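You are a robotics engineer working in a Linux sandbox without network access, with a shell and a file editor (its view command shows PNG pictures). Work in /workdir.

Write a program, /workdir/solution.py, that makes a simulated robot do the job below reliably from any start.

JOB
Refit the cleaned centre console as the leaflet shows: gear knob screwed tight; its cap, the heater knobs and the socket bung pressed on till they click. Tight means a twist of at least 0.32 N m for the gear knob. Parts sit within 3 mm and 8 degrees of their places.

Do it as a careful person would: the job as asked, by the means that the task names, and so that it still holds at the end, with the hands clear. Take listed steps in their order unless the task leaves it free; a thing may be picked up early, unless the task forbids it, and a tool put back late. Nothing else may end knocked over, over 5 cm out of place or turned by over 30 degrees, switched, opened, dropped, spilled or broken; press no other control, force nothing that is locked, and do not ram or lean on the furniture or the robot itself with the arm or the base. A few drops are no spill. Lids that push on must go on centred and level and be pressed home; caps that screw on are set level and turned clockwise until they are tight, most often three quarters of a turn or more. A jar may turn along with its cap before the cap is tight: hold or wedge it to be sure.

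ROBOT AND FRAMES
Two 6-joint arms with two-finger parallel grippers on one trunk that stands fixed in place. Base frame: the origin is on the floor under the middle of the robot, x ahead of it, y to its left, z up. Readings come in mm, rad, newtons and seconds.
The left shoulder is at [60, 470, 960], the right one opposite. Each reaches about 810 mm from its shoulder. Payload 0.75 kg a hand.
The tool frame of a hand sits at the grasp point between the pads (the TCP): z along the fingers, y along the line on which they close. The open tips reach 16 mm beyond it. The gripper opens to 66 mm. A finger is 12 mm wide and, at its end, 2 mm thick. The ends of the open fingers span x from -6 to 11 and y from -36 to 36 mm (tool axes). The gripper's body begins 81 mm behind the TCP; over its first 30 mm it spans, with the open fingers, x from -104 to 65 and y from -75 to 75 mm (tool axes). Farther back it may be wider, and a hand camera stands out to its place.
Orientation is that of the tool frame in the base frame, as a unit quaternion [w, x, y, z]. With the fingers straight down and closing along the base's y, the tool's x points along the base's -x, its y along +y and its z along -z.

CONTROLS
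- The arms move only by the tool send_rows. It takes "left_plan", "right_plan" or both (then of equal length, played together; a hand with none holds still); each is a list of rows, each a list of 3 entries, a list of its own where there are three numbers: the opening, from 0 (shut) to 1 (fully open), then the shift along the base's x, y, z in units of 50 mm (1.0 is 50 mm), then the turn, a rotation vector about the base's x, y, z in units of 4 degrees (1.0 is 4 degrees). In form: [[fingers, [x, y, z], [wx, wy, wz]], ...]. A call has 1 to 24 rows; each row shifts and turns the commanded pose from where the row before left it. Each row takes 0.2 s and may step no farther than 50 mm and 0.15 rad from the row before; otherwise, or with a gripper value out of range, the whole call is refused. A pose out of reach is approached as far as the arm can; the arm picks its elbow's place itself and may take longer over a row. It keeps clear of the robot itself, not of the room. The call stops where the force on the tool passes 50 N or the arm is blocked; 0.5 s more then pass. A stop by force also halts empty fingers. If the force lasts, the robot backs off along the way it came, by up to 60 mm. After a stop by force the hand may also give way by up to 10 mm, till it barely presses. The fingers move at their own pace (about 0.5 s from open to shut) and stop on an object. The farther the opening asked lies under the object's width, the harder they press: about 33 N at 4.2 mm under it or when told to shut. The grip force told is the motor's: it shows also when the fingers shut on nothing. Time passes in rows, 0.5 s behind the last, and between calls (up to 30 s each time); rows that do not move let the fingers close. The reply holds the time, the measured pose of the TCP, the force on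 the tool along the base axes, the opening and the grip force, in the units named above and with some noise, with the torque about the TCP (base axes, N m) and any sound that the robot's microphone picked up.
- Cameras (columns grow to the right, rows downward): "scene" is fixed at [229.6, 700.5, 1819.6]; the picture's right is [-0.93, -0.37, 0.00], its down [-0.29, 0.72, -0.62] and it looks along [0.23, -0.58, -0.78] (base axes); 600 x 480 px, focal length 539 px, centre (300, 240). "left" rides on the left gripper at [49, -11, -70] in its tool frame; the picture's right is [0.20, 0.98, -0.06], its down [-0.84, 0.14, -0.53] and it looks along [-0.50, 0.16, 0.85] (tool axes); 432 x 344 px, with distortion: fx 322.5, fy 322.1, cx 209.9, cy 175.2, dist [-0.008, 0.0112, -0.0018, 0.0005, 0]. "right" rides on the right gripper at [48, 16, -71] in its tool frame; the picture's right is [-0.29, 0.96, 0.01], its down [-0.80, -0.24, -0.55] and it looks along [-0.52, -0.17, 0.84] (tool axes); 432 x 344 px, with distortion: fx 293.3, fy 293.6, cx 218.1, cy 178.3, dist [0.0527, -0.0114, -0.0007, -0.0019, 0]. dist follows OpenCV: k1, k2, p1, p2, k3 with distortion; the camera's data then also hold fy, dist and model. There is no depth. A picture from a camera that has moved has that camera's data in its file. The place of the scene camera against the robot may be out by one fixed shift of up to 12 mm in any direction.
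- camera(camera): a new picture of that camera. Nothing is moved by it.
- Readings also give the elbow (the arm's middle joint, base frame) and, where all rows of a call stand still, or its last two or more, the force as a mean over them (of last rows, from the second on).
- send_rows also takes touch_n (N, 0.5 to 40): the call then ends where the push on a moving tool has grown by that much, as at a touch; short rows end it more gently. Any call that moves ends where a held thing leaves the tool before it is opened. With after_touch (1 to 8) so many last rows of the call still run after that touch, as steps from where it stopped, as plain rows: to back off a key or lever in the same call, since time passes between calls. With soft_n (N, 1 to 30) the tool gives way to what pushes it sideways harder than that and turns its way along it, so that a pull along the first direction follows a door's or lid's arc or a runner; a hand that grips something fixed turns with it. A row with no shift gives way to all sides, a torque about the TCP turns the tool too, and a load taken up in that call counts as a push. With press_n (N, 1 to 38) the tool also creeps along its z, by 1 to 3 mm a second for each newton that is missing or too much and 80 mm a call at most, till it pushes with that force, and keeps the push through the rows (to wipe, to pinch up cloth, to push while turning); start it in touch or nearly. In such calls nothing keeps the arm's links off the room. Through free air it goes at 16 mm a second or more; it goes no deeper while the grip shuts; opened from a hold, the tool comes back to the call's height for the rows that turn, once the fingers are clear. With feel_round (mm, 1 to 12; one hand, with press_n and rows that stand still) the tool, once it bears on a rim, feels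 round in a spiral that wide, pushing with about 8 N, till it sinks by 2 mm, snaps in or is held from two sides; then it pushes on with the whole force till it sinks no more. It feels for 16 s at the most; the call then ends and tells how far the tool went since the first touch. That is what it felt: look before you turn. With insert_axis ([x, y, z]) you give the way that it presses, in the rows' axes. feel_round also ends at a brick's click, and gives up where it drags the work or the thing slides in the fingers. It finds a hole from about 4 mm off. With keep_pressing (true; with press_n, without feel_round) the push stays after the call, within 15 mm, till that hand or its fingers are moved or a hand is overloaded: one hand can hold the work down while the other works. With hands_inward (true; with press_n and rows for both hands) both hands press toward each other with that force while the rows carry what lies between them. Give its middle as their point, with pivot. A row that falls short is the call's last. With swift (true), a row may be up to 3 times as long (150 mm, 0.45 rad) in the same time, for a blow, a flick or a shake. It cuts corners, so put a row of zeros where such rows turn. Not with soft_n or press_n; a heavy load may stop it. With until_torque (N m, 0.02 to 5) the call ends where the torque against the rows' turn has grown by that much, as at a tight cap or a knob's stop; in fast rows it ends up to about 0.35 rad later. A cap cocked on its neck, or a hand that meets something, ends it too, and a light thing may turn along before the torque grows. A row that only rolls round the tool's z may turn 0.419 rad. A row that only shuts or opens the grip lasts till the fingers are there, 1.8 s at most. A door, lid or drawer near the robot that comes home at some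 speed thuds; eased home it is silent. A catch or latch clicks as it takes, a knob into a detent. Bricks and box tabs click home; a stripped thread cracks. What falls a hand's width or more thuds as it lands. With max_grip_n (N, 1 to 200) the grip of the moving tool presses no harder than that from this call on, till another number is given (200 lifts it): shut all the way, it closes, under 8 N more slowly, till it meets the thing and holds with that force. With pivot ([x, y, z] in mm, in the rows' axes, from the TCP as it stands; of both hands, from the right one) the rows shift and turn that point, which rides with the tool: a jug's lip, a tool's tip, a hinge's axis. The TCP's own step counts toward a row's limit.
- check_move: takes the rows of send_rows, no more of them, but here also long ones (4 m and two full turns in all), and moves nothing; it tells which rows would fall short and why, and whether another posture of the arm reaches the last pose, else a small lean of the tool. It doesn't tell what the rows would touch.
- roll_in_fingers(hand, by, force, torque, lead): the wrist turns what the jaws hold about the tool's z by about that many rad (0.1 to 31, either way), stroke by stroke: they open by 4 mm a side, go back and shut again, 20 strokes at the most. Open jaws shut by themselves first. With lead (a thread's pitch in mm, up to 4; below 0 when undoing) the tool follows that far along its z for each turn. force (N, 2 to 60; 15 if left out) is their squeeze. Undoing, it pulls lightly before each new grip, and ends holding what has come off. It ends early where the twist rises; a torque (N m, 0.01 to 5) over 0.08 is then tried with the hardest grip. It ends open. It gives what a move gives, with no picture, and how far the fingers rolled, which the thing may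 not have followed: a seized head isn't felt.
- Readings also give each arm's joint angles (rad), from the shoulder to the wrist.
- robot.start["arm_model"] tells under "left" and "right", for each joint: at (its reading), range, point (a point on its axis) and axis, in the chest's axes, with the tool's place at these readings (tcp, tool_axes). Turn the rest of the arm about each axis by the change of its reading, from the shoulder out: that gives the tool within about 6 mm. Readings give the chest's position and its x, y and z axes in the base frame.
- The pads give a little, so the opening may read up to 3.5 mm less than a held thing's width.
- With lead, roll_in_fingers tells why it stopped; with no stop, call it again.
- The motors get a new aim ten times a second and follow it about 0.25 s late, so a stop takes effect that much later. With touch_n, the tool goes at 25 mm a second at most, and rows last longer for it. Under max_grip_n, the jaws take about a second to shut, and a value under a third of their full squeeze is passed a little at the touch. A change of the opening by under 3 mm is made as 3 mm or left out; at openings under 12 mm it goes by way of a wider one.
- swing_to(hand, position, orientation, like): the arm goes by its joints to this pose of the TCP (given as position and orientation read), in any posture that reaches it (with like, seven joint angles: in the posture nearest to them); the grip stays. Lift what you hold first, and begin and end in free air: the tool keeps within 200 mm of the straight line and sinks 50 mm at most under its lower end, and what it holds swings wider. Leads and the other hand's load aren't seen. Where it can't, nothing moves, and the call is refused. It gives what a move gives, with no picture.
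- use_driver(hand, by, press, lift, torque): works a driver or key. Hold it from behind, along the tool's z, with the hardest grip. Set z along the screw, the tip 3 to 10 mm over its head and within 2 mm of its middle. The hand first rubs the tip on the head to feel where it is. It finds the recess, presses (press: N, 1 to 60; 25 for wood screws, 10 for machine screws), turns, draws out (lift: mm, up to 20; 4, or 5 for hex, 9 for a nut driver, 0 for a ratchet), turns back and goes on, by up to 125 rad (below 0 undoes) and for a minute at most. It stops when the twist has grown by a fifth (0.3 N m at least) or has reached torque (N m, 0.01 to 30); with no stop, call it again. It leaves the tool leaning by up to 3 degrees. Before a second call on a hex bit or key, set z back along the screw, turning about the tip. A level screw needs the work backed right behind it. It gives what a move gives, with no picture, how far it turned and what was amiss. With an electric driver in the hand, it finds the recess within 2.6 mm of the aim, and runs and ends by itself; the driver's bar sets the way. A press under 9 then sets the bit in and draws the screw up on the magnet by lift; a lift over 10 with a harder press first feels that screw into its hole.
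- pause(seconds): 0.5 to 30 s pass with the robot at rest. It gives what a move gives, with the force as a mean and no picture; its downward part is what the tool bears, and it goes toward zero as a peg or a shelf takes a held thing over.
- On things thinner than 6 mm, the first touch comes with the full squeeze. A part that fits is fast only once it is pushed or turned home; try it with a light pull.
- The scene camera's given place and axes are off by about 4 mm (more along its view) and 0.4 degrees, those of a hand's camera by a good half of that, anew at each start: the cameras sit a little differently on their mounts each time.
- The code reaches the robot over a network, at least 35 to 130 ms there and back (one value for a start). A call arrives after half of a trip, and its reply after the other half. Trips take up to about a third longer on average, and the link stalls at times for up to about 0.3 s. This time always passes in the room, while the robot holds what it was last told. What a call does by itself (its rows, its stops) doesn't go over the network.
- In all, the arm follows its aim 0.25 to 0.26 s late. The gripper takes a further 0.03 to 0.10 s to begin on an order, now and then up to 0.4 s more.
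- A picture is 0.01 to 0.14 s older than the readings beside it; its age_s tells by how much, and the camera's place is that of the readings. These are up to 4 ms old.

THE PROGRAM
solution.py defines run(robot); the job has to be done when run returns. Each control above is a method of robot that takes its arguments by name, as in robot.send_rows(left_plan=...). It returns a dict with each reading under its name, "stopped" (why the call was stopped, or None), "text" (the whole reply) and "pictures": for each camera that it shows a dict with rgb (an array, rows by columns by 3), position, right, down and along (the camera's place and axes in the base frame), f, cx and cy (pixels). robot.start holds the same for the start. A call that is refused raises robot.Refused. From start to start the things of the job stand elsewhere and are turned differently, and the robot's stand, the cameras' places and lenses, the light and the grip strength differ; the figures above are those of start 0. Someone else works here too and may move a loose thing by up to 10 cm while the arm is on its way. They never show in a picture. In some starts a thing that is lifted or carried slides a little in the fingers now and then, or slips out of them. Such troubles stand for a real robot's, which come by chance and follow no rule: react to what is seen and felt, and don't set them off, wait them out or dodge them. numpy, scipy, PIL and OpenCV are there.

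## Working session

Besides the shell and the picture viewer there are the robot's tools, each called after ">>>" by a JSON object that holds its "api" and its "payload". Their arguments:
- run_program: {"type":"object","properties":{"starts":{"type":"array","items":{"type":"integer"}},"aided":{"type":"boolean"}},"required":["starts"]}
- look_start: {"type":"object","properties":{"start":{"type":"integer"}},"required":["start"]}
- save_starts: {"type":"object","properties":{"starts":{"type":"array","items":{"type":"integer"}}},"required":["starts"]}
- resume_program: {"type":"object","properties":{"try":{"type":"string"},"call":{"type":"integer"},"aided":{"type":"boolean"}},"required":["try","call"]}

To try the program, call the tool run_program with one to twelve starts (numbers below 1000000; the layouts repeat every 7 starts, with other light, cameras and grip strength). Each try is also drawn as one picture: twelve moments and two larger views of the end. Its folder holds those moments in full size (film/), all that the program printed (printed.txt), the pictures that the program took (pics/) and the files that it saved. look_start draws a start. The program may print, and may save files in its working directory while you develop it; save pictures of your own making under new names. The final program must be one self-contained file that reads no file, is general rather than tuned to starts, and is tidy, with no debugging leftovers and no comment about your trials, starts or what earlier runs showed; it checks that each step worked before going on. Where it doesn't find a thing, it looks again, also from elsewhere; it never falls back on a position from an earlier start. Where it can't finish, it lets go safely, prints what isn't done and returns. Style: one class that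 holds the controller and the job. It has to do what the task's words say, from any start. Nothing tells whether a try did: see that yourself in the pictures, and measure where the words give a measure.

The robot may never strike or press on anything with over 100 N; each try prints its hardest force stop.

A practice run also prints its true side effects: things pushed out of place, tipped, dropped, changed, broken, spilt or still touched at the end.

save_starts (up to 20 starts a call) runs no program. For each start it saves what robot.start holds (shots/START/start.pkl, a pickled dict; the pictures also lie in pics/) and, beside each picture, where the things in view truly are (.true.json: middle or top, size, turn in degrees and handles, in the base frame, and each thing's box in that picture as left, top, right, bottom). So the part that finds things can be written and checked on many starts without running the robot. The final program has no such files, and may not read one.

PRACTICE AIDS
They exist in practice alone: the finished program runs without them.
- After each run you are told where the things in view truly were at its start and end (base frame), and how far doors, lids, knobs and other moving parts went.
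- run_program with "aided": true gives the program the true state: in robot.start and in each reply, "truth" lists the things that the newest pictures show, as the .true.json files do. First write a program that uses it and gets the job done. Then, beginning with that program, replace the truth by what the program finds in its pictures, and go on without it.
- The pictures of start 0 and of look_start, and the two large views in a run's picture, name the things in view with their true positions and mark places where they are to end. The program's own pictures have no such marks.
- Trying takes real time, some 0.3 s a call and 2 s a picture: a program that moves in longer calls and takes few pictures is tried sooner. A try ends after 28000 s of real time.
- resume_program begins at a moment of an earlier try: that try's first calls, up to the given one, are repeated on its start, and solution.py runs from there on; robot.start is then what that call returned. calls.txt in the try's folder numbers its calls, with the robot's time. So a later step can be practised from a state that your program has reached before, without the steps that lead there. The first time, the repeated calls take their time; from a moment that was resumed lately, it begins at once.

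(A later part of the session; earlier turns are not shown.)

```bash
cd /workdir && cat src/a_math.py src/b_shapes.py src/c_vision.py
```

```text
import itertools
from types import SimpleNamespace as Record

import cv2
import numpy as np
from scipy.optimize import linear_sum_assignment
from scipy.spatial.transform import Rotation

# ---------------------------------------------------------------- poses (4 x 4, mm and rad)

DEG = np.pi / 180
UP = np.array([0.0, 0.0, 1.0])
FINGERS_DOWN = np.diag([-1.0, 1.0, -1.0, 1.0])
norm = np.linalg.norm


def shift(x=0.0, y=0.0, z=0.0):
    pose = np.eye(4)
    pose[:3, 3] = x, y, z
    return pose


def turn_z(angle):
    c, s = np.cos(angle), np.sin(angle)
    return np.array([[c, -s, 0, 0], [s, c, 0, 0], [0, 0, 1, 0], [0, 0, 0, 1.0]])


def turn_y(angle):
    c, s = np.cos(angle), np.sin(angle)
    return np.array([[c, 0, s, 0], [0, 1, 0, 0], [-s, 0, c, 0], [0, 0, 0, 1.0]])


def as_pose(step):
    """The pose given by a shift and a rotation vector."""
    pose = shift(*step[:3])
    pose[:3, :3] = cv2.Rodrigues(np.array(step[3:6], float))[0]
    return pose


def as_step(pose):
    """The shift and the rotation vector of a pose."""
    m = pose[:3, :3]
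    axis = np.array([m[2, 1] - m[1, 2], m[0, 2] - m[2, 0], m[1, 0] - m[0, 1]]) / 2
    sine, cosine = norm(axis), (np.trace(m) - 1) / 2
    if cosine < -0.9:
        return np.concatenate([pose[:3, 3], Rotation.from_matrix(m).as_rotvec()])
    return np.concatenate([pose[:3, 3], axis * (np.arctan2(sine, cosine) / sine if sine > 1e-9 else 1.0)])


def inverse(pose):
    back = np.eye(4)
    back[:3, :3] = pose[:3, :3].T
    back[:3, 3] = -pose[:3, 3] @ pose[:3, :3]
    return back


def carry(pose, points):
    return np.asarray(points, float) @ pose[:3, :3].T + pose[:3, 3]


def adjoint(pose):
    """Takes a small step in the pose's own frame to the same step in the outer frame."""
    m = np.zeros((6, 6))
    m[:3, :3] = m[3:, 3:] = pose[:3, :3]
    m[:3, 3:] = np.cross(pose[:3, 3], pose[:3, :3].T).T
    return m


def blend(first, second, share):
    """The pose that share of the straight way from the first to the second."""
    return first @ as_pose(as_step(inverse(first) @ second) * share)


def yaw_of(pose):
    return np.arctan2(pose[1, 0] - pose[0, 1], pose[0, 0] + pose[1, 1])


def lean_of(pose):
    return np.arccos(np.clip(pose[2, 2], -1, 1))


def wrap(angle, period=2 * np.pi):
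    return (angle + period / 2) % period - period / 2


def unit(vectors):
    return vectors / np.maximum(norm(vectors, axis=-1, keepdims=True), 1e-9)


def spread(*sigmas):
    """Covariance from three deviations in mm and three in degrees."""
    return np.diag((np.array(sigmas, float) * [1, 1, 1, DEG, DEG, DEG]) ** 2)


# ---------------------------------------------------------------- outlines
# An edge row holds a point, its tangent, the brighter side (1: left of the tangent, -1: right, 0: either)
# and a weight. Loops run anticlockwise seen from above, so their left is their inside.

def edge_rows(points, tangents, bright=0, weight=1.0):
    rows = np.empty((len(points), 8))
    rows[:, :3], rows[:, 3:6], rows[:, 6], rows[:, 7] = points, tangents, bright, weight
    return rows


def line(start, end, pitch=2.0, **style):
    start, end = np.array(start, float), np.array(end, float)
    count = max(2, round(norm(end - start) / pitch))
    return edge_rows(start + np.outer((np.arange(count) + 0.5) / count, end - start), unit(end - start), **style)


def circle(x, y, z, radius, count=40, **style):
    angle = (np.arange(count) + 0.5) * 2 * np.pi / count
    c, s = np.cos(angle), np.sin(angle)
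    return edge_rows(np.column_stack([x + radius * c, y + radius * s, 0 * c + z]), np.column_stack([-s, c, 0 * c]), **style)


def oblong(x, y, z, half_x, half_y, corner=0.0, pitch=2.0, **style):
    """A rectangle whose corners are rounded or, if they are small, left out."""
    a, b = half_x - corner, half_y - corner
    ends = (((half_x, -b), (half_x, b)), ((a, half_y), (-a, half_y)), ((-half_x, b), (-half_x, -b)), ((-a, -half_y), (a, -half_y)))
    rows = [line((*start, 0), (*end, 0), pitch, **style) for start, end in ends]
    if corner > 3:
        arcs = circle(0, 0, 0, corner, 4 * max(1, round(1.5 * corner / pitch)), **style)
        arcs[:, :2] += np.sign(arcs[:, :2]) * [a, b]
        rows.append(arcs)
    rows = np.vstack(rows)
    rows[:, :3] += x, y, z
    return rows


def outward(loop):
    return np.column_stack([loop[:, 4], -loop[:, 3], np.zeros(len(loop))])


def slant(loop, eye):
    """For each point of a level loop, how far the eye is outside it for each mm that it is above."""
    sight = eye - loop[:, :3]
    return (sight * outward(loop)).sum(1) / np.maximum(sight[:, 2], 1e-3)


def rod_sides(x, y, low, high, radius, eye, **style):
    """The two sides of an upright cylinder as seen from the eye."""
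    towards = np.arctan2(eye[1] - y, eye[0] - x)
    half = np.arccos(min(radius / max(np.hypot(eye[0] - x, eye[1] - y), 1e-6), 1))
    (x0, y0), (x1, y1) = ((x + radius * np.cos(a), y + radius * np.sin(a)) for a in (towards + half, towards - half))
    return np.vstack([line((x0, y0, low), (x0, y0, high), **style), line((x1, y1, high), (x1, y1, low), **style)])


def finger_outline(gap):
    """The outline of both fingers in the tool's frame, as the hand's camera sees it."""
    lines = (((-14.5, 3.46, -20), (-3.15, 0.33, 12)), ((-0.95, -0.07, 16), (5.25, -0.07, 16)),
             ((8.66, 3.25, 13), (13.53, 13.74, -11)))
    return np.vstack([line(*((x, side * (gap / 2 + y), z) for x, y, z in ends), pitch=1.2, bright=side)
                      for side in (-1, 1) for ends in lines])


def finger_hulls(gap):
    """Convex pieces in the tool's frame that cover the fingers and their feet."""
    finger = [(-1.73, 0, 16), (8.05, 0, 16), (8.05, 1.95, 16), (-1.73, 1.95, 16), (-31, 8, -66), (-31, 38, -66),
              (19, 5.2, -38), (19, 25.6, -38), (19, 8, -66), (19, 38, -66)]
    foot = [(x, y, z) for x, z in ((14, -28), (22, -33), (26, -43), (26, -62), (0, -62)) for y in (6.5, 30)]
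    return [(np.array(piece, float) + [0, gap / 2, 0]) * [1, side, 1] for side in (-1, 1) for piece in (finger, foot)]


def make_solid(half_x, half_y, *profile):
    """A profile of (radius, height, shade of the next face) swept round a rectangle, which may be a point.

    The profile runs outward along the bottom, up the outside and inward over the top.
    """
    table = np.array(profile, float)
    corners, shade = table[:, :2], table[:-1, 2]
    run = unit(np.diff(corners, axis=0))
    if half_x:
        ring = oblong(0, 0, 0, half_x, half_y, min(half_x / 6, 2), (half_x + half_y) / 11)
    else:
        ring = circle(0, 0, 0, 0)
    section = np.zeros((260, 260), np.uint8)
    cv2.fillPoly(section, [np.rint((np.where(corners == 0, [-2, 0], corners) + 2) * 64).astype(np.int32)], 1, shift=4)
    return Record(core=np.array([half_x, half_y], float), corners=corners, shade=shade, ring=ring,
                  normals=np.column_stack([run[:, 1], -run[:, 0]]), section=cv2.erode(section, np.ones((3, 3))))


def swept(solid, corners):
    """Points all round a solid for each (radius, height)."""
    return solid.ring[:, :3] + corners[:, None, :1] * outward(solid.ring) + corners[:, None, 1:] * UP


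def pierces(solid, points, directions):
    """Whether rays from points pass through a solid."""
    path = points[:, None] + np.geomspace(0.8, 70, 22)[:, None] * directions[:, None]
    radius = norm(np.maximum(np.abs(path[..., :2]) - solid.core, 0), axis=-1)
    cell = np.clip(np.rint((np.stack([path[..., 2], radius]) + 2) * 4), 0, 259).astype(int)
    return solid.section[cell[0], cell[1]].any(1)


def solid_rings(solid, eye):
    """The level edges of a solid that show from the eye: rims, creases and changes of shade."""
    points = swept(solid, solid.corners[1:-1])
    sight = unit(eye - points)
    sight = np.stack([(sight * outward(solid.ring)).sum(-1), sight[..., 2]], -1)
    lower, upper = solid.normals[:-1, None], solid.normals[1:, None]
    lower_shows, upper_shows = (sight * lower).sum(-1), (sight * upper).sum(-1)
    bend = np.arctan2(lower[..., 0] * upper[..., 1] - lower[..., 1] * upper[..., 0], (lower * upper).sum(-1))
    step = np.diff(solid.shade)[:, None]
    rim = (lower_shows * upper_shows < 0) & (bend > 0)
    both = np.minimum(lower_shows, upper_shows) > 0.12
    painted = both & (np.abs(step) > 0.2)
    crease = both & ~painted & (np.abs(bend) > 40 * DEG)
    rows = np.empty(points.shape[:2] + (8,))
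    rows[..., :3], rows[..., 3:6] = points, solid.ring[:, 3:6]
    rows[..., 6] = np.sign(np.where(rim, upper_shows, np.where(painted, step, upper[..., 1] - lower[..., 1])))
    rows[..., 7] = np.where(crease, 0.3 * np.abs(bend), 1.0)
    shade = np.where(upper_shows > 0, solid.shade[1:, None], solid.shade[:-1, None])
    return rows[painted | crease], rows[rim], shade[rim]


def solid_sides(solid, eye):
    """The outline of a solid's flanks, with the solid to the left, and their shades."""
    rows, shades = [np.empty((0, 8))], []
    for low, high, (out, up), shade in zip(solid.corners, solid.corners[1:], solid.normals, solid.shade):
        if out < 0.3 or high[1] - low[1] < 3:
            continue
        for signs in ((1, 1), (-1, 1), (-1, -1), (1, -1)) if solid.core[0] else ((0, 0),):
            x, y = solid.core * signs
            cosine = (low[0] - up * (eye[2] - low[1]) / out) / max(np.hypot(eye[0] - x, eye[1] - y), 1e-6)
            for side in (1, -1) if abs(cosine) < 1 else ():
                angle = np.arctan2(eye[1] - y, eye[0] - x) + side * np.arccos(cosine)
                c, s = np.cos(angle), np.sin(angle)
                if c * signs[0] >= 0 and s * signs[1] >= 0:
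                    rows.append(line(*((x + r * c, y + r * s, z) for r, z in (low, high)[::side]), pitch=2.5))
                    shades += [shade] * len(rows[-1])
    return np.vstack(rows), shades


def solids_outline(solids, eye):
    """All edges of a part that show from the eye."""
    rows = []
    for solid in solids:
        inner, rims, rim_shades = solid_rings(solid, eye)
        sides, side_shades = solid_sides(solid, eye)
        outer, dark = np.vstack([rims, sides]), np.concatenate([rim_shades, side_shades]) < 0.25
        backed = pierces(solid, outer[:, :3], unit(outer[:, :3] - eye))
        outer[:, 6] *= np.where(backed, 1, -1.0 * dark)
        outer[:, 7] *= np.where(backed & dark, 0.4, 1)
        rows += [inner, outer]
    rows = np.vstack(rows)
    sight = unit(eye - rows[:, :3])
    return rows[~np.any([pierces(solid, rows[:, :3], sight) for solid in solids], axis=0)]


# ---------------------------------------------------------------- pictures and edge fitting

def make_view(picture):
    """A picture with its lens, its stated pose and a mask of the pixels that may be used."""
    axes = np.array([picture["right"], picture["down"], picture["along"]], float).T
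    left, _, right = np.linalg.svd(axes)
    pose = shift(*picture["position"])
    pose[:3, :3] = left @ right
    rgb = np.asarray(picture["rgb"], np.float32)
    return Record(rgb=rgb, soft=cv2.GaussianBlur(rgb, (0, 0), 0.7), stated=pose, pose=pose,
                  focal=np.array([picture["f"], picture.get("fy", picture["f"])], float),
                  centre=np.array([picture["cx"], picture["cy"]], float) - 0.5,
                  lens=np.array(picture.get("dist", np.zeros(5)), float),
                  free=np.ones(rgb.shape[:2], np.uint8), slopes={})


def project(view, points):
    """Pixels of points given in the camera's frame; those behind it land far outside."""
    depth = np.maximum(points[..., 2], 1e-3)
    x, y = points[..., 0] / depth, points[..., 1] / depth
    k1, k2, p1, p2, k3 = view.lens
    inside = x * x + y * y < 2
    r2 = np.where(inside, x * x + y * y, 2)
    gain = 1 + r2 * (k1 + r2 * (k2 + r2 * k3))
    bent = np.stack([x * gain + inside * (2 * p1 * x * y + p2 * (r2 + 2 * x * x)),
                     y * gain + inside * (p1 * (r2 + 2 * y * y) + 2 * p2 * x * y)], -1)
    return np.clip(bent * view.focal + view.centre, -2e4, 2e4)


def rays(view, pixels):
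    """Unit lines of sight of pixels, in the camera's frame."""
    matrix = np.array([[view.focal[0], 0, view.centre[0]], [0, view.focal[1], view.centre[1]], [0, 0, 1]])
    flat = cv2.undistortPoints(np.array(pixels, float).reshape(-1, 1, 2), matrix, view.lens)[:, 0]
    return unit(np.column_stack([flat, np.ones(len(flat))]))


def sample(image, pixels):
    """Values of an image between its pixels."""
    flat = np.asarray(pixels, np.float32).reshape(-1, 2)
    padded = np.zeros((-(-max(len(flat), 1) // 512) * 512, 2), np.float32)
    padded[:len(flat)] = flat
    values = cv2.remap(image, padded.reshape(-1, 512, 2), None, cv2.INTER_LINEAR, borderMode=cv2.BORDER_REPLICATE)
    return values.reshape(len(padded), -1)[:len(flat)].reshape(np.shape(pixels)[:-1] + image.shape[2:])


def usable(view, pixels, free=None):
    """Which pixels lie in the picture and are not masked."""
    free = view.free if free is None else free
    rows, columns = free.shape
    u, v = np.rint(pixels[..., 0]).astype(int), np.rint(pixels[..., 1]).astype(int)
    inside = (u >= 2) & (v >= 2) & (u < columns - 2) & (v < rows - 2)
    return inside & (free[np.clip(v, 0, rows - 1), np.clip(u, 0, columns - 1)] > 0)


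def blot(view, mask, points, margin, value=0):
    """Paints the hull of points (camera frame), widened by a margin in pixels, into a mask."""
    points = points[points[:, 2] > 3]
    if len(points) > 2:
        hull = cv2.convexHull(np.rint(project(view, points)).astype(np.int32))
        cv2.fillConvexPoly(mask, hull, value)
        if margin >= 1:
            cv2.polylines(mask, [hull], True, value, int(2 * margin))


def edge_pixels(view, pose, edges):
    """Pixels and picture normals of edges: rows of point, tangent, bright side and weight."""
    points = carry(pose, edges[:, :3])
    pixels = project(view, points)
    along = unit(project(view, points + 0.05 * edges[:, 3:6] @ pose[:3, :3].T) - pixels)
    pixels[points[:, 2] < 10] = -1e4
    return pixels, np.column_stack([along[:, 1], -along[:, 0]])


def edge_candidates(view, pixels, normals, bright, reach):
    """Offsets along each normal of the three clearest steps in colour, and how clear they are (0 to 1)."""
    pitch = 0.5 if reach < 6 else 1.0
    offsets = np.arange(-reach - 2 * pitch, reach + 2.1 * pitch, pitch)
    line = pixels[:, None] + offsets[:, None] * normals[:, None]
    side = 1.3 * normals[:, None, ::-1] * [1, -1]
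    profile = (sample(view.soft, line) + sample(view.soft, line + side) + sample(view.soft, line - side)) / 3
    slope = (profile[:, 2:] - profile[:, :-2]) / (2 * pitch)
    size = np.sqrt((slope ** 2).mean(-1))
    size[slope.sum(-1) * bright[:, None] < 0] = 0
    before, middle, after = size[:, :-2], size[:, 1:-1], size[:, 2:]
    contrast = np.maximum(middle - 1.0, 0) / (profile[:, 2:-2].mean(-1) + 60)
    clear = np.where((middle >= before) & (middle > after), contrast / (contrast + 0.025), 0)
    where = offsets[2:-2] + pitch * np.clip(0.5 * (before - after) / np.minimum(before - 2 * middle + after, -1e-6), -1, 1)
    best = np.argsort(-clear, axis=1)[:, :3]
    return np.take_along_axis(where, best, 1), np.take_along_axis(clear, best, 1)


def fit_edges(view, outline, pose, covariance, reaches=(6, 3, 2), expected=None, free=None):
    """Moves a model (pose: in the camera's frame) onto the picture's edges.

    outline(eye) gives its edges as seen from a point. The covariance, in the model's frame, holds
    it near the expected pose. Gives the pose, what the picture tells about it (info), how much of
    the outline was in view (seen) and the share of that which lies on edges (support).
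    """
    expected = pose if expected is None else expected
    stiffness = np.linalg.inv(covariance + np.diag([1e-4] * 3 + [1e-8] * 3))
    result = Record(pose=pose, info=np.zeros((6, 6)), support=0.0, seen=0.0, count=0, strain=0.0)
    for reach in reaches:
        every = outline(inverse(pose)[:3, 3])
        pixels, normals = edge_pixels(view, pose, every)
        keep = usable(view, pixels, free)
        if keep.sum() < 8:
            return result
        edges, pixels, normals = every[keep], pixels[keep], normals[keep]
        where, clear = edge_candidates(view, pixels, normals, edges[:, 6], reach)
        rank = clear * (clear / np.maximum(clear[:, :1], 1e-6)) ** 2
        index = np.arange(len(edges))
        for width in np.maximum(reach * np.array([0.7, 0.45, 0.3, 0.2]), 0.6):
            points = carry(pose, edges[:, :3])
            misses = where - ((project(view, points) - pixels) * normals).sum(1)[:, None]
            votes = rank / (1 + (misses / width) ** 2) ** 2
            pick = votes.argmax(1)
            miss, weight = misses[index, pick], votes[index, pick] * edges[:, 7] * 0.5
            across = normals * view.focal / points[:, 2:]
            pull = np.column_stack([across, -(across * points[:, :2]).sum(1) / points[:, 2]]) @ pose[:3, :3]
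            jacobian = np.hstack([pull, np.cross(edges[:, :3], pull)])
            info = jacobian.T @ (jacobian * weight[:, None])
            away = as_step(inverse(expected) @ pose)
            pose = pose @ as_pose(np.linalg.solve(info + stiffness, jacobian.T @ (weight * miss) - stiffness @ away))
    on_edge = np.minimum(clear[index, pick] / 0.3, 1) * np.exp(-0.5 * (miss / 1.2) ** 2)
    return Record(pose=pose, info=info, support=np.average(on_edge, weights=edges[:, 7]),
                  seen=edges[:, 7].sum() / every[:, 7].sum(), count=on_edge.sum(),
                  strain=np.sqrt(away @ stiffness @ away), edges=edges, miss=miss, on_edge=on_edge)


def slope_maps(view, width):
    """For eight directions, how near each pixel is to an edge that gets brighter that way; then the same for either way."""
    if width not in view.slopes:
        dx, dy = (cv2.Sobel(view.soft, cv2.CV_32F, *order, scale=1 / 8) for order in ((1, 0), (0, 1)))
        channel = (dx ** 2 + dy ** 2).argmax(-1)[..., None]
        size = np.sqrt((dx ** 2 + dy ** 2).mean(-1))
        angle = np.arctan2(np.take_along_axis(dy, channel, 2), np.take_along_axis(dx, channel, 2))[..., 0]
        contrast = np.maximum(size - 1.5, 0) / (view.soft.mean(-1) + 60)
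        clear = contrast / (contrast + 0.02) * view.free
        disc = cv2.getStructuringElement(cv2.MORPH_ELLIPSE, (2 * width - 1,) * 2)
        maps = np.array([cv2.GaussianBlur(cv2.dilate(clear * np.maximum(np.cos(angle - k * np.pi / 4), 0) ** 4, disc),
                                          (0, 0), 0.5 * width) for k in range(8)], np.float32)
        either = np.maximum(maps, np.roll(maps, 4, 0))
        crossing = 0.5 * np.roll(either, 2, 0)
        view.slopes[width] = np.concatenate([maps - crossing, either - crossing])
    return view.slopes[width]


def shift_scores(view, pixels, normals, edges, shifts, width, free=None):
    """How well edges lie on the picture's for each shift in pixels: summed score and weight in view."""
    maps = slope_maps(view, width)
    facing = normals * np.where(edges[:, 6:7] < 0, -1, 1)
    layer = np.rint(np.arctan2(facing[:, 1], facing[:, 0]) * 4 / np.pi).astype(int) % 8 + 8 * (edges[:, 6] == 0)
    moved = np.rint(pixels + shifts[:, None]).astype(int)
    weight = usable(view, moved, free) * edges[:, 7]
    values = maps[layer, np.clip(moved[..., 1], 0, maps.shape[1] - 1), np.clip(moved[..., 0], 0, maps.shape[2] - 1)]
    return (values * weight).sum(1), weight.sum(1)


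def search_edges(view, outline, poses, radius, count=3, free=None):
    """Slides the outlines of some poses over the picture; gives the best few, swung about the camera to match."""
    width = 2 if radius < 25 else 3
    steps = np.arange(-(radius // width), radius // width + 1) * width
    shifts = np.array([s for s in itertools.product(steps, steps) if np.hypot(*s) <= radius], float)
    size = np.array(view.free.shape[::-1])
    found = []
    for pose in poses:
        edges = outline(inverse(pose)[:3, 3])
        pixels, normals = edge_pixels(view, pose, edges)
        near = np.flatnonzero(((pixels > -radius) & (pixels < size + radius)).all(1))
        if len(near) < 8:
            continue
        near = near[::1 + len(near) // 250]
        total, weight = shift_scores(view, pixels[near], normals[near], edges[near], shifts, width, free)
        scores = (total - 0.2 * weight) / edges[near, 7].sum()
        middle = np.clip(np.median(pixels[near], axis=0), 0, size)
        for _ in range(count):
            best = scores.argmax()
            old, new = rays(view, [middle, middle + shifts[best]])
            found.append((scores[best], as_pose([0, 0, 0, *np.cross(old, new)]) @ pose))
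            scores[norm(shifts - shifts[best], axis=1) < 3 * width] = -1
    return [pose for _, pose in sorted(found, key=lambda item: -item[0])[:count]]


def best_fit(view, outline, poses, covariance, radius, count=2, free=None):
    """The best fit within a radius (pixels) of some poses, of which the first is the expected one."""
    starts = search_edges(view, outline, poses, radius, count, free) or poses[:1]
    return max((fit_edges(view, outline, start, covariance, (8, 5, 3, 2), poses[0], free) for start in starts),
               key=lambda fit: fit.count * fit.support)
```

```bash
cd /workdir && cat src/d_things.py src/e_arm.py
```

```text
# ---------------------------------------------------------------- the console and its parts
# Sizes are nominal; one common scale is measured at run time. A part's frame is at the middle of its
# foot. The console's is at the middle of its top face, with x from the heater end to the cup end.

DARK, MID, LIGHT = 0.1, 0.5, 0.8
CONSOLE_HALF = np.array([200.0, 80.0])
CONSOLE_HEIGHT = 45.0
LEVER_X, LEVER_TOP = -35.0, 72.8
HEATER_X, SPINDLE_Y, SPINDLE_TOP = -168.0, 50.0, 11.0
SWITCH_HOLES = [(x, y) for x in (-112.0, 42.0) for y in (42.0, 0.0, -42.0)]
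CUP_HOLES = [(105.0, 38.0), (105.0, -38.0)]
COIN_X = 170.0
CHAMFER = 1.25


def make_kind(name, solids, widths, tips, entry, fit="loose"):
    """widths: between the fingers, across x and y (one for a round part); tips: height at which they hold it;
    entry: how far above its seat it first meets the console; fit: loose, click or screw."""
    half = np.max([solid.core + solid.corners[:, 0].max() for solid in solids], axis=0)
    return Record(name=name, solids=solids, widths=widths, tips=tips, entry=entry, fit=fit, half=half,
                  height=max(solid.corners[:, 1].max() for solid in solids), round=half[0] == half[1],
                  skin=np.vstack([swept(solid, solid.corners)[:, ::2].reshape(-1, 3) for solid in solids]))


SWITCH = make_kind("switch", [
    make_solid(10.7, 12.7, (0, 0, DARK), (0.3, 0, DARK), (0.3, 14.6, DARK), (0, 14.6, DARK)),
    make_solid(9.5, 11.5, (0, 13.5, DARK), (1.5, 13.5, DARK), (1.5, 14.7, MID), (1.5, 24.7, MID), (1, 26, MID), (0, 26, MID))],
    widths=(22, 26), tips=14.5, entry=14)
BUNG = make_kind("socket bung", [
    make_solid(0, 0, (0, 0, MID), (9.5, 0, MID), (9.5, 15.4, DARK), (12, 15.4, DARK), (12, 27.9, DARK), (10, 30, DARK),
               (7.6, 30, MID), (4.9, 30, DARK), (0, 30, DARK))],
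    widths=(24,), tips=17, entry=15.4, fit="click")
HEATER_KNOB = make_kind("heater knob", [
    make_solid(0, 0, (0, 0, DARK), (16.5, 0, DARK), (17, 14.8, LIGHT), (17, 18.1, DARK), (15.5, 20, DARK), (0, 20, DARK))],
    widths=(34,), tips=4, entry=SPINDLE_TOP, fit="click")
COIN_HOLDER = make_kind("coin holder", [
    make_solid(14, 47, (0, 0, 0.3), (3, 0, 0.3), (3, 28, 0.45), (0.6, 28, 0.3), (0.6, 1.5, 0.3), (0, 1.5, 0.3))],
    widths=(34, 100), tips=16.5, entry=16)
CUP_LINER = make_kind("cup liner", [
    make_solid(0, 0, (0, 0, DARK), (28.9, 0, DARK), (29, 43.8, LIGHT), (29, 46.7, DARK), (28.6, 48, DARK), (26, 48, DARK),
               (26, 3.5, DARK), (0, 3.5, DARK))],
    widths=(58,), tips=36.5, entry=36)
GAITER = make_kind("gaiter", [
    make_solid(39, 35, (0, 0, MID), (2.9, 0, MID), (2.9, 8.5, LIGHT), (0, 8.5, LIGHT)),
    make_solid(0, 0, (0, 8.5, DARK), (34.8, 8.5, DARK), (30, 18.9, DARK), (20.5, 32.6, DARK), (12.8, 40.9, DARK),
               (12.8, 54, DARK), (5.8, 54, DARK), (5.8, 10, DARK), (0, 10, DARK))],
    widths=(25.6,), tips=42, entry=LEVER_TOP + 6)
COLLAR = make_kind("collar", [
    make_solid(0, 0, (5.5, 0, MID), (14.8, 0, MID), (15, 9.8, LIGHT), (5.5, 9.8, DARK), (5.5, 0, DARK))],
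    widths=(30,), tips=1.5, entry=LEVER_TOP - 48)
GEAR_KNOB = make_kind("gear knob", [
    make_solid(0, 0, (0, 0, DARK), (12.6, 0, DARK), (12.6, 10, DARK), (19.3, 17.2, DARK), (21.8, 24.9, DARK), (22, 34.1, DARK),
               (20.7, 40.1, DARK), (16.1, 46, DARK), (11.3, 46, DARK), (11.3, 39.3, DARK), (0, 39.3, DARK))],
    widths=(44,), tips=18, entry=LEVER_TOP - 58, fit="screw")
KNOB_CAP = make_kind("knob cap", [
    make_solid(0, 0, (0, 0, MID), (10.8, 0, MID), (10.8, 5.8, MID), (15.5, 5.8, MID), (15.5, 13.3, LIGHT), (14.3, 15, LIGHT),
               (0, 15, LIGHT))],
    widths=(31,), tips=6, entry=6, fit="click")
KINDS = (SWITCH, BUNG, HEATER_KNOB, COIN_HOLDER, CUP_LINER, GAITER, COLLAR, GEAR_KNOB, KNOB_CAP)

# The leaflet's steps in their order: each part with its seat on the console.
STEPS = ([(SWITCH, (x, y, -14)) for x, y in SWITCH_HOLES]
         + [(HEATER_KNOB, (HEATER_X, SPINDLE_Y, 0)), (BUNG, (HEATER_X, 0, -15.4)), (HEATER_KNOB, (HEATER_X, -SPINDLE_Y, 0)),
            (CUP_LINER, (*CUP_HOLES[0], -36)), (CUP_LINER, (*CUP_HOLES[1], -36)), (COIN_HOLDER, (COIN_X, 0, -16)),
            (GAITER, (LEVER_X, 0, -6)), (COLLAR, (LEVER_X, 0, 48)), (GEAR_KNOB, (LEVER_X, 0, 58)), (KNOB_CAP, (LEVER_X, 0, 98))])

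HOLE_EDGES = np.vstack([circle(HEATER_X, 0, 0, 10.3, 24, bright=-1), oblong(COIN_X, 0, 0, 17.75, 50.65, 1.5, 4, bright=-1),
                        oblong(LEVER_X, 0, 0, 43.1, 39.1, 1.5, 4, bright=-1, weight=0.5)]
                       + [oblong(x, y, 0, 11.55, 13.55, 1.5, 3, bright=-1) for x, y in SWITCH_HOLES]
                       + [circle(x, y, 0, 29.35, 48, bright=-1) for x, y in CUP_HOLES])
RIM_EDGES = oblong(0, 0, 0, *CONSOLE_HALF, 14, 5, weight=0.5)
DOT_EDGES = np.vstack([circle(HEATER_X + 21 * np.cos(angle), y + 21 * np.sin(angle), 0.2, 1.2, 4, weight=0.7)
                       for y in (-SPINDLE_Y, SPINDLE_Y) for angle in np.linspace(-25, 205, 8) * DEG])


def console_outline(eye):
    """The edges of the empty console that show from the eye."""
    holes, rim = HOLE_EDGES.copy(), RIM_EDGES.copy()
    near_side = slant(holes, eye)[:, None] > 1
    holes[:, :3] += CHAMFER * np.where(near_side, outward(holes), -UP)
    rim[:, 6] = slant(rim, eye) > 0.1
    rows = [holes, rim, DOT_EDGES, rod_sides(LEVER_X, 0, 10, 70, 5, eye, weight=0.5)]
    for y in (-SPINDLE_Y, SPINDLE_Y):
        rows += [rod_sides(HEATER_X, y, 3, 10, 3.2, eye, weight=0.5), circle(HEATER_X, y, SPINDLE_TOP, 2.8, 10, bright=1, weight=0.5)]
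    return np.vstack(rows)


def scaled(outline, scale):
    return lambda eye: outline(eye / scale) * [scale, scale, scale, 1, 1, 1, 1, 1]


def part_outline(kind, scale):
    return scaled(lambda eye: solids_outline(kind.solids, eye), scale)


# ---------------------------------------------------------------- the arms

SHOULDERS = {"left": np.array([60.0, 470.0, 960.0]), "right": np.array([60.0, -470.0, 960.0])}
ELBOW_AHEAD, UPPER_ARM, FOREARM, HAND = 60.0, 300.0, 300.0, 199.8
LOWEST_ANGLES = np.array([-2.0, -1.2, 0.56, -1.6, 0.2, -2.9])
HIGHEST_ANGLES = np.array([2.0, 1.19, 2.7, 1.6, 2.1, 2.9])
JOINT_PLAY = np.array([4.5, 12.5, 7.0, 3.3, 2.7, 4.0]) / 1000
JOINT_STIFFNESS = np.array([300, 300, 300, 80, 80, 80]) * 1000.0
FULL_GAP = 66.0


def arm_pose(hand, angles):
    """The tool's pose at these joint angles: waist, shoulder, elbow, forearm roll, wrist pitch and roll."""
    return (shift(*SHOULDERS[hand]) @ turn_z(angles[0]) @ turn_y(angles[1]) @ shift(ELBOW_AHEAD, 0, UPPER_ARM)
            @ turn_y(angles[2]) @ shift(z=FOREARM) @ turn_z(angles[3]) @ turn_y(angles[4]) @ turn_z(angles[5]) @ shift(z=HAND))


def arm_angles(hand, pose):
    """The joint angles for a pose of the tool; out of reach, those of the stretched arm."""
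    wrist = pose[:3, 3] - HAND * pose[:3, 2] - SHOULDERS[hand]
    upper, crank = np.hypot(ELBOW_AHEAD, UPPER_ARM), np.arctan2(ELBOW_AHEAD, UPPER_ARM)
    bend = np.arccos(np.clip((wrist @ wrist - upper ** 2 - FOREARM ** 2) / (2 * upper * FOREARM), -1, 1))
    waist = np.arctan2(wrist[1], wrist[0])
    shoulder = (np.arctan2(norm(wrist[:2]), wrist[2]) - crank
                - np.arctan2(FOREARM * np.sin(bend), upper + FOREARM * np.cos(bend)))
    m = (turn_z(waist) @ turn_y(shoulder + bend + crank)).T @ pose
    return np.array([waist, shoulder, bend + crank, np.arctan2(m[1, 2], m[0, 2]), np.arccos(np.clip(m[2, 2], -1, 1)),
                     np.arctan2(m[2, 1], -m[2, 0])])


def true_pose(hand, angles, errors):
    """Where the tool truly is at read angles; errors: six of the joints, then a shift of the arm's base."""
    return shift(*errors[6:9]) @ arm_pose(hand, angles + errors[:6])


def leaning_tool(point, heading, lean):
    """The tool at a point, fingers down but leaning so that they point towards the heading; they close level."""
    return shift(*point) @ turn_z(heading) @ turn_y(-lean) @ FINGERS_DOWN


def bearing(hand, point):
    return np.arctan2(point[1] - SHOULDERS[hand][1], point[0] - SHOULDERS[hand][0])


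def rows_between(first, second, opening):
    """Rows of allowed length that take the commanded pose from the first to the second."""
    travel = second[:3, 3] - first[:3, 3]
    turn = first[:3, :3] @ as_step(inverse(first) @ second)[3:]
    count = int(max(norm(travel) / 48, norm(turn) / 0.145)) + 1
    return [[float(opening), (travel / (50 * count)).tolist(), (turn / (4 * DEG * count)).tolist()]] * count


def gripper_balls(gap):
    """Balls (middle and radius, in the tool's frame) that stand for the fingers, the camera and the gripper's body."""
    back = np.array([0, 4, 9, 15, 22, 30, 40, 52, 66, 82.0])
    fingers = [np.column_stack([x, side * (gap / 2 + y), 16 - back, 0 * back]) for side in (-1, 1)
               for x in (-1.8 - 0.36 * back, np.minimum(8.1 + 0.21 * back, 26)) for y in (0.1 * back, 2 + 0.44 * back)]
    camera = [(x, y, -73, 10) for x in (40, 55) for y in (-24, -8, 8, 24)]
    body = [(x, y, z, 12) for x in np.linspace(-93, 54, 10) for y in np.linspace(-64, 64, 9) for z in (-92, -112, -132)
            if z == -92 or x in (-93, 54) or abs(y) == 64]
    return np.vstack(fingers + [camera, body])


def block(pose, half, top, corner=0.0):
    """An upright obstacle: a rounded rectangle up to a height."""
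    return np.array([*pose[:2, 3], yaw_of(pose), half[0] - corner, half[1] - corner, corner, top])


def block_distances(blocks, points):
    """How far each point is from the nearest block."""
    x, y, yaw, half_x, half_y, corner, top = np.array(blocks).T[:, :, None]
    dx, dy = points[:, 0] - x, points[:, 1] - y
    along = np.abs(dx * np.cos(yaw) + dy * np.sin(yaw)) - half_x
    across = np.abs(dy * np.cos(yaw) - dx * np.sin(yaw)) - half_y
    aside = np.hypot(np.maximum(along, 0), np.maximum(across, 0)) + np.minimum(np.maximum(along, across), 0) - corner
    above = points[:, 2] - top
    return (np.hypot(np.maximum(aside, 0), np.maximum(above, 0)) + np.minimum(np.maximum(aside, above), 0)).min(0)


# ---------------------------------------------------------------- self-calibration
# The estimate holds, for each arm, nine errors (see true_pose) and six of its camera's mount, then
# the console's x, y, z and yaw and the scale of all things.

ARM_ERRORS = {"left": slice(0, 9), "right": slice(15, 24)}
MOUNT_ERRORS = {"left": slice(9, 15), "right": slice(24, 30)}
ARM_DOUBT = [0.8 * DEG, 0.45 * DEG, 0.45 * DEG, 3 * DEG, 2 * DEG, 3.5 * DEG, 5, 5, 4, 2.5, 2.5, 2.5] + [0.25 * DEG] * 3
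FIRST_DOUBT = np.array(2 * ARM_DOUBT + [25, 25, 25, 3 * DEG, 0.06])


def console_pose(estimate):
    return shift(*estimate[30:33]) @ turn_z(estimate[33])


def foreseen(sighting, estimate):
    """The pose in which a hand's camera should see its fingers or the console, at the size it was sought."""
    camera = as_pose(estimate[MOUNT_ERRORS[sighting.hand]]) @ sighting.mount
    if sighting.angles is None:
        return inverse(camera)
    pose = inverse(true_pose(sighting.hand, sighting.angles, estimate[ARM_ERRORS[sighting.hand]]) @ camera) @ console_pose(estimate)
    pose[:3, 3] *= sighting.scale / estimate[34]
    return pose


def linearised(sighting, estimate):
    """How far a sighting is from what is foreseen, and how the latter follows the estimate."""
    back = inverse(foreseen(sighting, estimate))
    jacobian = np.zeros((6, len(estimate)))
    for index in np.r_[ARM_ERRORS[sighting.hand], MOUNT_ERRORS[sighting.hand], 30:35]:
        nudged = estimate.copy()
        nudged[index] += 1e-5
        jacobian[:, index] = as_step(back @ foreseen(sighting, nudged)) / 1e-5
    return as_step(back @ sighting.pose), jacobian


def updated(estimate, doubt, sighting, about):
    """One step of a Kalman filter, linearised about a given estimate."""
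    miss, jacobian = linearised(sighting, about)
    doubt = doubt + np.diag([0] * 30 + [1, 1, 0, 1 / 150, 0]) ** 2 * sighting.slide ** 2
    gain = np.linalg.solve(jacobian @ doubt @ jacobian.T + sighting.noise, jacobian @ doubt).T
    keep = np.eye(len(estimate)) - gain @ jacobian
    return estimate + gain @ (miss - jacobian @ (estimate - about)), keep @ doubt @ keep.T + gain @ sighting.noise @ gain.T
```

```bash
cd /workdir && cat src/k_control.py src/l_look.py src/m_plan.py
```

```text
# ---------------------------------------------------------------- the controller and the job

class ConsoleFitter:
    """Drives both arms and refits the console."""

    def __init__(self, robot):
        self.robot = robot
        self.readings = dict(robot.start)
        self.first_estimate = np.array([0.0] * 30 + [0, 0, 0, 0, 1])
        self.estimate, self.doubt = self.first_estimate.copy(), np.diag(FIRST_DOUBT ** 2)
        self.sightings = []
        self.sounds = ""
        self.parts = []
        self.fixtures = []
        self.arms = {}
        for hand in SHOULDERS:
            mount = inverse(self.read_pose(hand)) @ make_view(robot.start["pictures"][hand]).stated
            self.arms[hand] = Record(command=self.read_pose(hand), lead=np.zeros(6), heading=np.zeros(6), gap=FULL_GAP,
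                                     mount=mount, part=None, hold=None, parked=False)

    # ------------------------------------------------------------ what is known

    @property
    def scale(self):
        return self.estimate[34]

    @property
    def table(self):
        return self.estimate[32] - CONSOLE_HEIGHT * self.scale

    def on_console(self, x=0.0, y=0.0, z=0.0):
        return console_pose(self.estimate) @ shift(x * self.scale, y * self.scale, z * self.scale)

    def read_pose(self, hand):
        pose = shift(*self.readings[hand + "_position"])
        pose[:3, :3] = Rotation.from_quat(np.roll(self.readings[hand + "_orientation"], -1)).as_matrix()
        return pose

    def angles(self, hand):
        return arm_angles(hand, self.read_pose(hand))

    def gap(self, hand):
        return self.readings[hand + "_finger_gap"]

    def tool(self, hand, angles=None):
        """The tool's true pose, now or at these read angles."""
        return true_pose(hand, self.angles(hand) if angles is None else angles, self.estimate[ARM_ERRORS[hand]])

    def angles_for(self, hand, pose):
        """The angles that are read when the tool truly is at this pose."""
        errors = self.estimate[ARM_ERRORS[hand]]
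        return arm_angles(hand, shift(*-errors[6:]) @ pose) - errors[:6]

    def mount(self, hand):
        return as_pose(self.estimate[MOUNT_ERRORS[hand]]) @ self.arms[hand].mount

    def reaches(self, hand, pose):
        angles = self.angles_for(hand, pose)
        return bool(np.all((angles > LOWEST_ANGLES) & (angles < HIGHEST_ANGLES)))

    def skin(self, part, pose=None):
        return carry(part.pose if pose is None else pose, part.kind.skin * self.scale)

    def obstacles(self, ignored=()):
        """Blocks for everything that stands on the table."""
        lever = self.on_console(LEVER_X, 0, LEVER_TOP)
        blocks = self.fixtures + [block(self.on_console(), CONSOLE_HALF * self.scale, self.estimate[32], 12),
                                  block(lever, (6, 6), lever[2, 3], 6)]
        for y in (-SPINDLE_Y, SPINDLE_Y):
            spindle = self.on_console(HEATER_X, y, SPINDLE_TOP)
            blocks.append(block(spindle, (4, 4), spindle[2, 3], 4))
        ignored = [*ignored, *(arm.part for arm in self.arms.values())]
        for part in self.parts:
            if not any(part is other for other in ignored):
                half = part.kind.half * self.scale
                blocks.append(block(part.pose, half, self.skin(part)[:, 2].max(), half[0] * part.kind.round))
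        return blocks

    def room(self, pose, balls, blocks):
        """The least distance of balls that ride on the tool from the blocks."""
        return (block_distances(blocks, carry(pose, balls[:, :3])) - balls[:, 3]).min()

    # ------------------------------------------------------------ moving

    def send(self, hand, commands, **options):
        """Takes the commanded pose through these poses; tells whether all rows ran."""
        arm, rows = self.arms[hand], []
        for command in commands:
            rows += rows_between(arm.command, command, arm.gap / FULL_GAP)
            arm.command = command
        arm.parked = False
        for first in range(0, len(rows), 24):
            reply = self.robot.send_rows(**{hand + "_plan": rows[first:first + 24]}, **options)
            self.readings.update(reply)
            self.sounds += reply.get("heard", "")
            if reply["stopped"] or "out of reach" in reply["text"]:
                arm.command, arm.lead, arm.heading = self.read_pose(hand), np.zeros(6), np.zeros(6)
                return False
        return True

    def follow(self, hand, path, learn=0.7, **options):
        """Goes through joint angles, leading each joint by its friction and by the sag learnt so far."""
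        arm, commands = self.arms[hand], []
        start = last = self.angles(hand)
        for angles in path:
            moves = np.abs(angles - last) > 0.0006
            arm.heading = np.where(moves, np.sign(angles - last), arm.heading)
            last = np.where(moves, angles, last)
            commands.append(arm_pose(hand, angles + arm.lead + JOINT_PLAY * arm.heading))
        done = self.send(hand, commands, **options)
        if done:
            arm.lead = np.clip(arm.lead + learn * (path[-1] - self.angles(hand)) * (last != start), -0.06, 0.06)
        return done

    def glide(self, hand, goal, pace=10.0, **options):
        """Goes straight to a pose, by so many mm a row."""
        start = self.tool(hand)
        step = as_step(inverse(start) @ goal)
        count = int(max(norm(step[:3]), 200 * norm(step[3:])) / pace) + 1
        return self.follow(hand, [self.angles_for(hand, blend(start, goal, (n + 1) / count)) for n in range(count)], **options)

    def miss(self, hand, goal, way, point=(0, 0, 12)):
        """How far a point that rides on the tool still has to go along a way, and how far it is to the side."""
        offset = carry(self.tool(hand), point) - carry(goal, point)
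        return -offset @ way, offset - (offset @ way) * way

    def nudge(self, hand, way, length, aside=(0, 0, 0)):
        """A short step along a way; a step to the side is left to the wrist, whose joints stick least."""
        x, y, _ = np.linalg.solve(np.column_stack([self.tool(hand)[:3, :2], way]), aside) / HAND
        swing = shift(z=-HAND) @ as_pose([0, 0, 0, -y, x, 0]) @ shift(z=HAND)
        return self.send(hand, [shift(*way * length) @ self.arms[hand].command @ swing])

    def creep(self, hand, goal, way, point=(0, 0, 12), within=0.8):
        """Goes the last millimetres to a pose in small, corrected steps; tells whether it got there."""
        spare = self.miss(hand, goal, way, point)[0] + 9
        for _ in range(12):
            ahead, aside = self.miss(hand, goal, way, point)
            if spare < 0 or ahead < 1.2 and norm(aside) < within or ahead < -2.5:
                break
            length = np.clip(0.6 * ahead, 1.5, 6) if ahead > 1.2 else 0
            spare -= length
            if not self.nudge(hand, way, length, -0.6 * aside * (norm(aside) > 0.4)):
                return False
        return self.miss(hand, goal, way, point)[0] < 3

    def lean_on(self, hand, rest, force):
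        """Presses down with about this force, from a commanded pose at which the tool just touches."""
        angles = self.angles(hand)
        arms = [(arm_pose(hand, angles + 1e-4 * step) - arm_pose(hand, angles))[2, 3] / 1e-4 for step in np.eye(6)]
        return self.send(hand, [arm_pose(hand, arm_angles(hand, rest) - force * np.array(arms) / JOINT_STIFFNESS)] * 2)

    def raised(self, hand, pose, height):
        """The pose lifted to a height, and drawn towards the shoulder as far as the arm's reach needs."""
        pose = shift(z=max(height - pose[2, 3], 0)) @ pose
        inward = shift(*3 * unit((SHOULDERS[hand] - pose[:3, 3])[:2]))
        for _ in range(80):
            if self.angles_for(hand, pose)[2] > LOWEST_ANGLES[2] - 0.03:
                break
            pose = inward @ pose
        return pose

    def travel(self, hand, goal):
        """Goes to a pose by the lowest way that keeps well clear of everything."""
        for other, arm in self.arms.items():
            if other != hand and not arm.parked:
                self.park(other)
        return self.hop(hand, goal)

    def hop(self, hand, goal):
        arm, start = self.arms[hand], self.tool(hand)
        balls = gripper_balls(max(arm.gap, self.gap(hand)))
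        if arm.part:
            balls = np.vstack([balls, np.pad(self.skin(arm.part, arm.hold), ((0, 0), (0, 1)))])
        blocks = self.obstacles() + [block(np.eye(4), (2000, 2000), self.table)]
        ends = [(pose[:3, 3], self.room(pose, balls, blocks) - 4) for pose in (start, goal)]
        for height in min(start[2, 3], goal[2, 3]) + np.arange(0, 226, 25):
            stops = [self.angles_for(hand, pose) for pose in
                     (start, self.raised(hand, start, height), self.raised(hand, goal, height), goal)]
            path = []
            for first, second in zip(stops, stops[1:]):
                step = as_step(inverse(self.tool(hand, first)) @ self.tool(hand, second))
                count = int(max(norm(step[:3]) / 28, norm(step[3:]) / 0.1) + 1.5)
                path += [first + (second - first) * np.sin(np.pi / 2 * (n + 1) / count) ** 2 for n in range(count)]
            if all(self.room(pose, balls, blocks) > min(25, *(room + 0.15 * norm(pose[:3, 3] - end) for end, room in ends))
                   for pose in (self.tool(hand, angles) for angles in path)):
                break
        return self.follow(hand, path, learn=0.5)

    def park(self, hand):
        """Takes an arm out of the other's way and out of the scene camera's view."""
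        point = SHOULDERS[hand] * [1, 1.2, 1] + [250, 0, 70]
        self.hop(hand, leaning_tool(point, 0, 0))
        self.arms[hand].parked = True

    def set_gap(self, hand, gap, **options):
        arm = self.arms[hand]
        arm.gap = float(np.clip(gap, 0, FULL_GAP))
        self.send(hand, [arm.command] * 3, **options)

    # ------------------------------------------------------------ looking

    def look(self, hand):
        """A picture from a hand's camera, placed in the room, with the fingers masked."""
        view = make_view(self.robot.camera(camera=hand)["pictures"][hand])
        view.hand, view.angles, view.gap = hand, self.angles(hand), self.gap(hand)
        view.pose = self.tool(hand) @ self.mount(hand)
        if not self.arms[hand].part and sum(s.hand == hand and s.angles is None for s in self.sightings) < 6:
            self.sight_fingers(view)
        for hull in finger_hulls(view.gap):
            blot(view, view.free, carry(inverse(self.mount(hand)), hull), 4)
        return view

    def hidden(self, view, ignored=None, margin=4):
        """The view's mask less the known parts."""
        free = view.free.copy()
        for part in self.parts:
            if part is not ignored:
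                blot(view, free, carry(inverse(view.pose), self.skin(part)), margin)
        return free

    def learn(self, view, sighting):
        """Takes a sighting into the estimate; while there are few, all are gone through anew."""
        self.sightings.append(sighting)
        if sum(s.hand == view.hand for s in self.sightings) > 12:
            self.estimate, self.doubt = updated(self.estimate, self.doubt, sighting, self.estimate)
        else:
            for _ in range(2):
                about, self.estimate, self.doubt = self.estimate, self.first_estimate, np.diag(FIRST_DOUBT ** 2)
                for earlier in self.sightings:
                    self.estimate, self.doubt = updated(self.estimate, self.doubt, earlier, about)
        view.pose = self.tool(view.hand, view.angles) @ self.mount(view.hand)

    def sight_fingers(self, view):
        """Measures where the camera sits from the outline of the fingers."""
        edges, expected = finger_outline(view.gap), inverse(self.mount(view.hand))
        fit = best_fit(view, lambda eye: edges, [expected], spread(3, 3, 3, 0.3, 0.3, 0.3), 24)
        if fit.support > 0.6:
            noise = np.linalg.inv(fit.info + np.linalg.inv(spread(9, 9, 9, 1, 1, 1))) + spread(0.15, 0.15, 0.3, 0.1, 0.1, 0.1)
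            self.learn(view, Record(hand=view.hand, angles=None, mount=self.arms[view.hand].mount, pose=fit.pose,
                                    noise=noise, slide=0))

    def sight_console(self, view):
        """Measures the console in a hand's picture, which calibrates that arm; tells whether it was seen."""
        expected = inverse(view.pose) @ self.on_console()
        sighting = Record(hand=view.hand, angles=view.angles, mount=self.arms[view.hand].mount, pose=expected,
                          scale=self.scale, slide=0.05)
        from_tool = adjoint(inverse(self.mount(view.hand) @ expected))
        flex = from_tool @ spread(0.3, 0.3, 0.3, 0.12, 0.12, 0.12) @ from_tool.T
        jacobian = linearised(sighting, self.estimate)[1]
        doubt = jacobian @ self.doubt @ jacobian.T + flex
        outline, free = scaled(console_outline, self.scale), self.hidden(view)
        loose = 9 * doubt + spread(3, 3, 3, 1, 1, 1)
        fit = fit_edges(view, outline, expected, loose, free=free)
        if fit.support < 0.7:
            poses = [turn_z(roll * DEG) @ shift(z=depth) @ expected for roll in (0, -4, 4, -8, 8) for depth in (0, -12, 12, -25, 25)]
            fit = max(fit, best_fit(view, outline, poses, loose + spread(9, 9, 0, 0, 0, 3), 80, 5, free), key=lambda f: f.count)
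        if fit.support < 0.55 or fit.count < 50:
            return False
        sighting.pose, sighting.noise = fit.pose, np.linalg.inv(fit.info + np.linalg.inv(100 * loose)) + flex
        miss = as_step(inverse(expected) @ fit.pose)
        if miss @ np.linalg.solve(doubt + sighting.noise, miss) > 25:
            sighting.slide = 5.0
        self.learn(view, sighting)
        return True

    # ------------------------------------------------------------ choosing grips

    def grip(self, kind, heading, lean):
        """A way to hold a part: the tool's pose in the part's frame, the width held and the opening round it."""
        width = kind.widths[round(heading / (90 * DEG) + 1) % len(kind.widths)] * self.scale
        height = kind.tips * self.scale + 5 * np.sin(lean) + 4 * np.cos(lean)
        return Record(pose=leaning_tool((0, 0, height), heading, lean) @ shift(-3, 0, -12), width=width,
                      gap=min(width + 12, FULL_GAP), heading=heading, lean=lean)

    def strain(self, hand, poses, balls, blocks):
        """How awkward some poses of the tool are; infinite if one is out of reach or in something's way."""
        angles = []
        for pose in poses:
            angles.append(self.angles_for(hand, pose))
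            if np.any(angles[-1] < LOWEST_ANGLES) or np.any(angles[-1] > HIGHEST_ANGLES):
                return np.inf
        room = min(self.room(pose, balls, blocks) for pose in poses)
        if room < 0:
            return np.inf
        _, _, elbow, twist, pitch, roll = angles[0]
        return (6 * np.exp(-room / 3) + 2 * np.exp((LOWEST_ANGLES[2] - elbow) / 0.12) + 3 * np.exp(-pitch / 0.25)
                + 0.2 * twist ** 2 + 0.1 * roll ** 2)

    def plan(self, hand, part, start, end, entry=0.0):
        """The easiest way for a hand to bring a part from one pose to another, which it may turn as its shape allows."""
        kind, blocks = part.kind, self.obstacles([part])
        count = 24 if len(kind.widths) == 1 else 4
        apart = np.subtract.outer(np.arange(count), np.arange(count))
        barred = np.where(kind.round | (apart % (count // 2) == 0), 0, np.inf)
        best = Record(cost=np.inf)
        for lean in np.arange(0, 53, 4) * DEG:
            cost = 4 * lean ** 2
            if cost > best.cost:
                break
            grips = [self.grip(kind, 2 * np.pi * n / count, lean) for n in range(count)]
            taking, leaving = np.full((2, count), np.inf)
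            for n, grip in enumerate(grips):
                if grip.width < FULL_GAP - 1:
                    balls, first, last = gripper_balls(grip.gap), start @ grip.pose, end @ grip.pose
                    taking[n] = self.strain(hand, [shift(z=4) @ first, first @ shift(z=-20), first @ shift(z=-45)], balls, blocks)
                    leaving[n] = self.strain(hand, [shift(z=4) @ last, shift(z=entry + 12) @ last, last @ shift(z=-30)], balls, blocks)
            costs = cost + taking[:, None] + leaving + barred
            take, leave = np.unravel_index(costs.argmin(), costs.shape)
            if costs.min() < best.cost:
                best = Record(cost=costs.min(), hand=hand, grip=grips[take],
                              end=end @ turn_z(grips[leave].heading - grips[take].heading))
        return best
```

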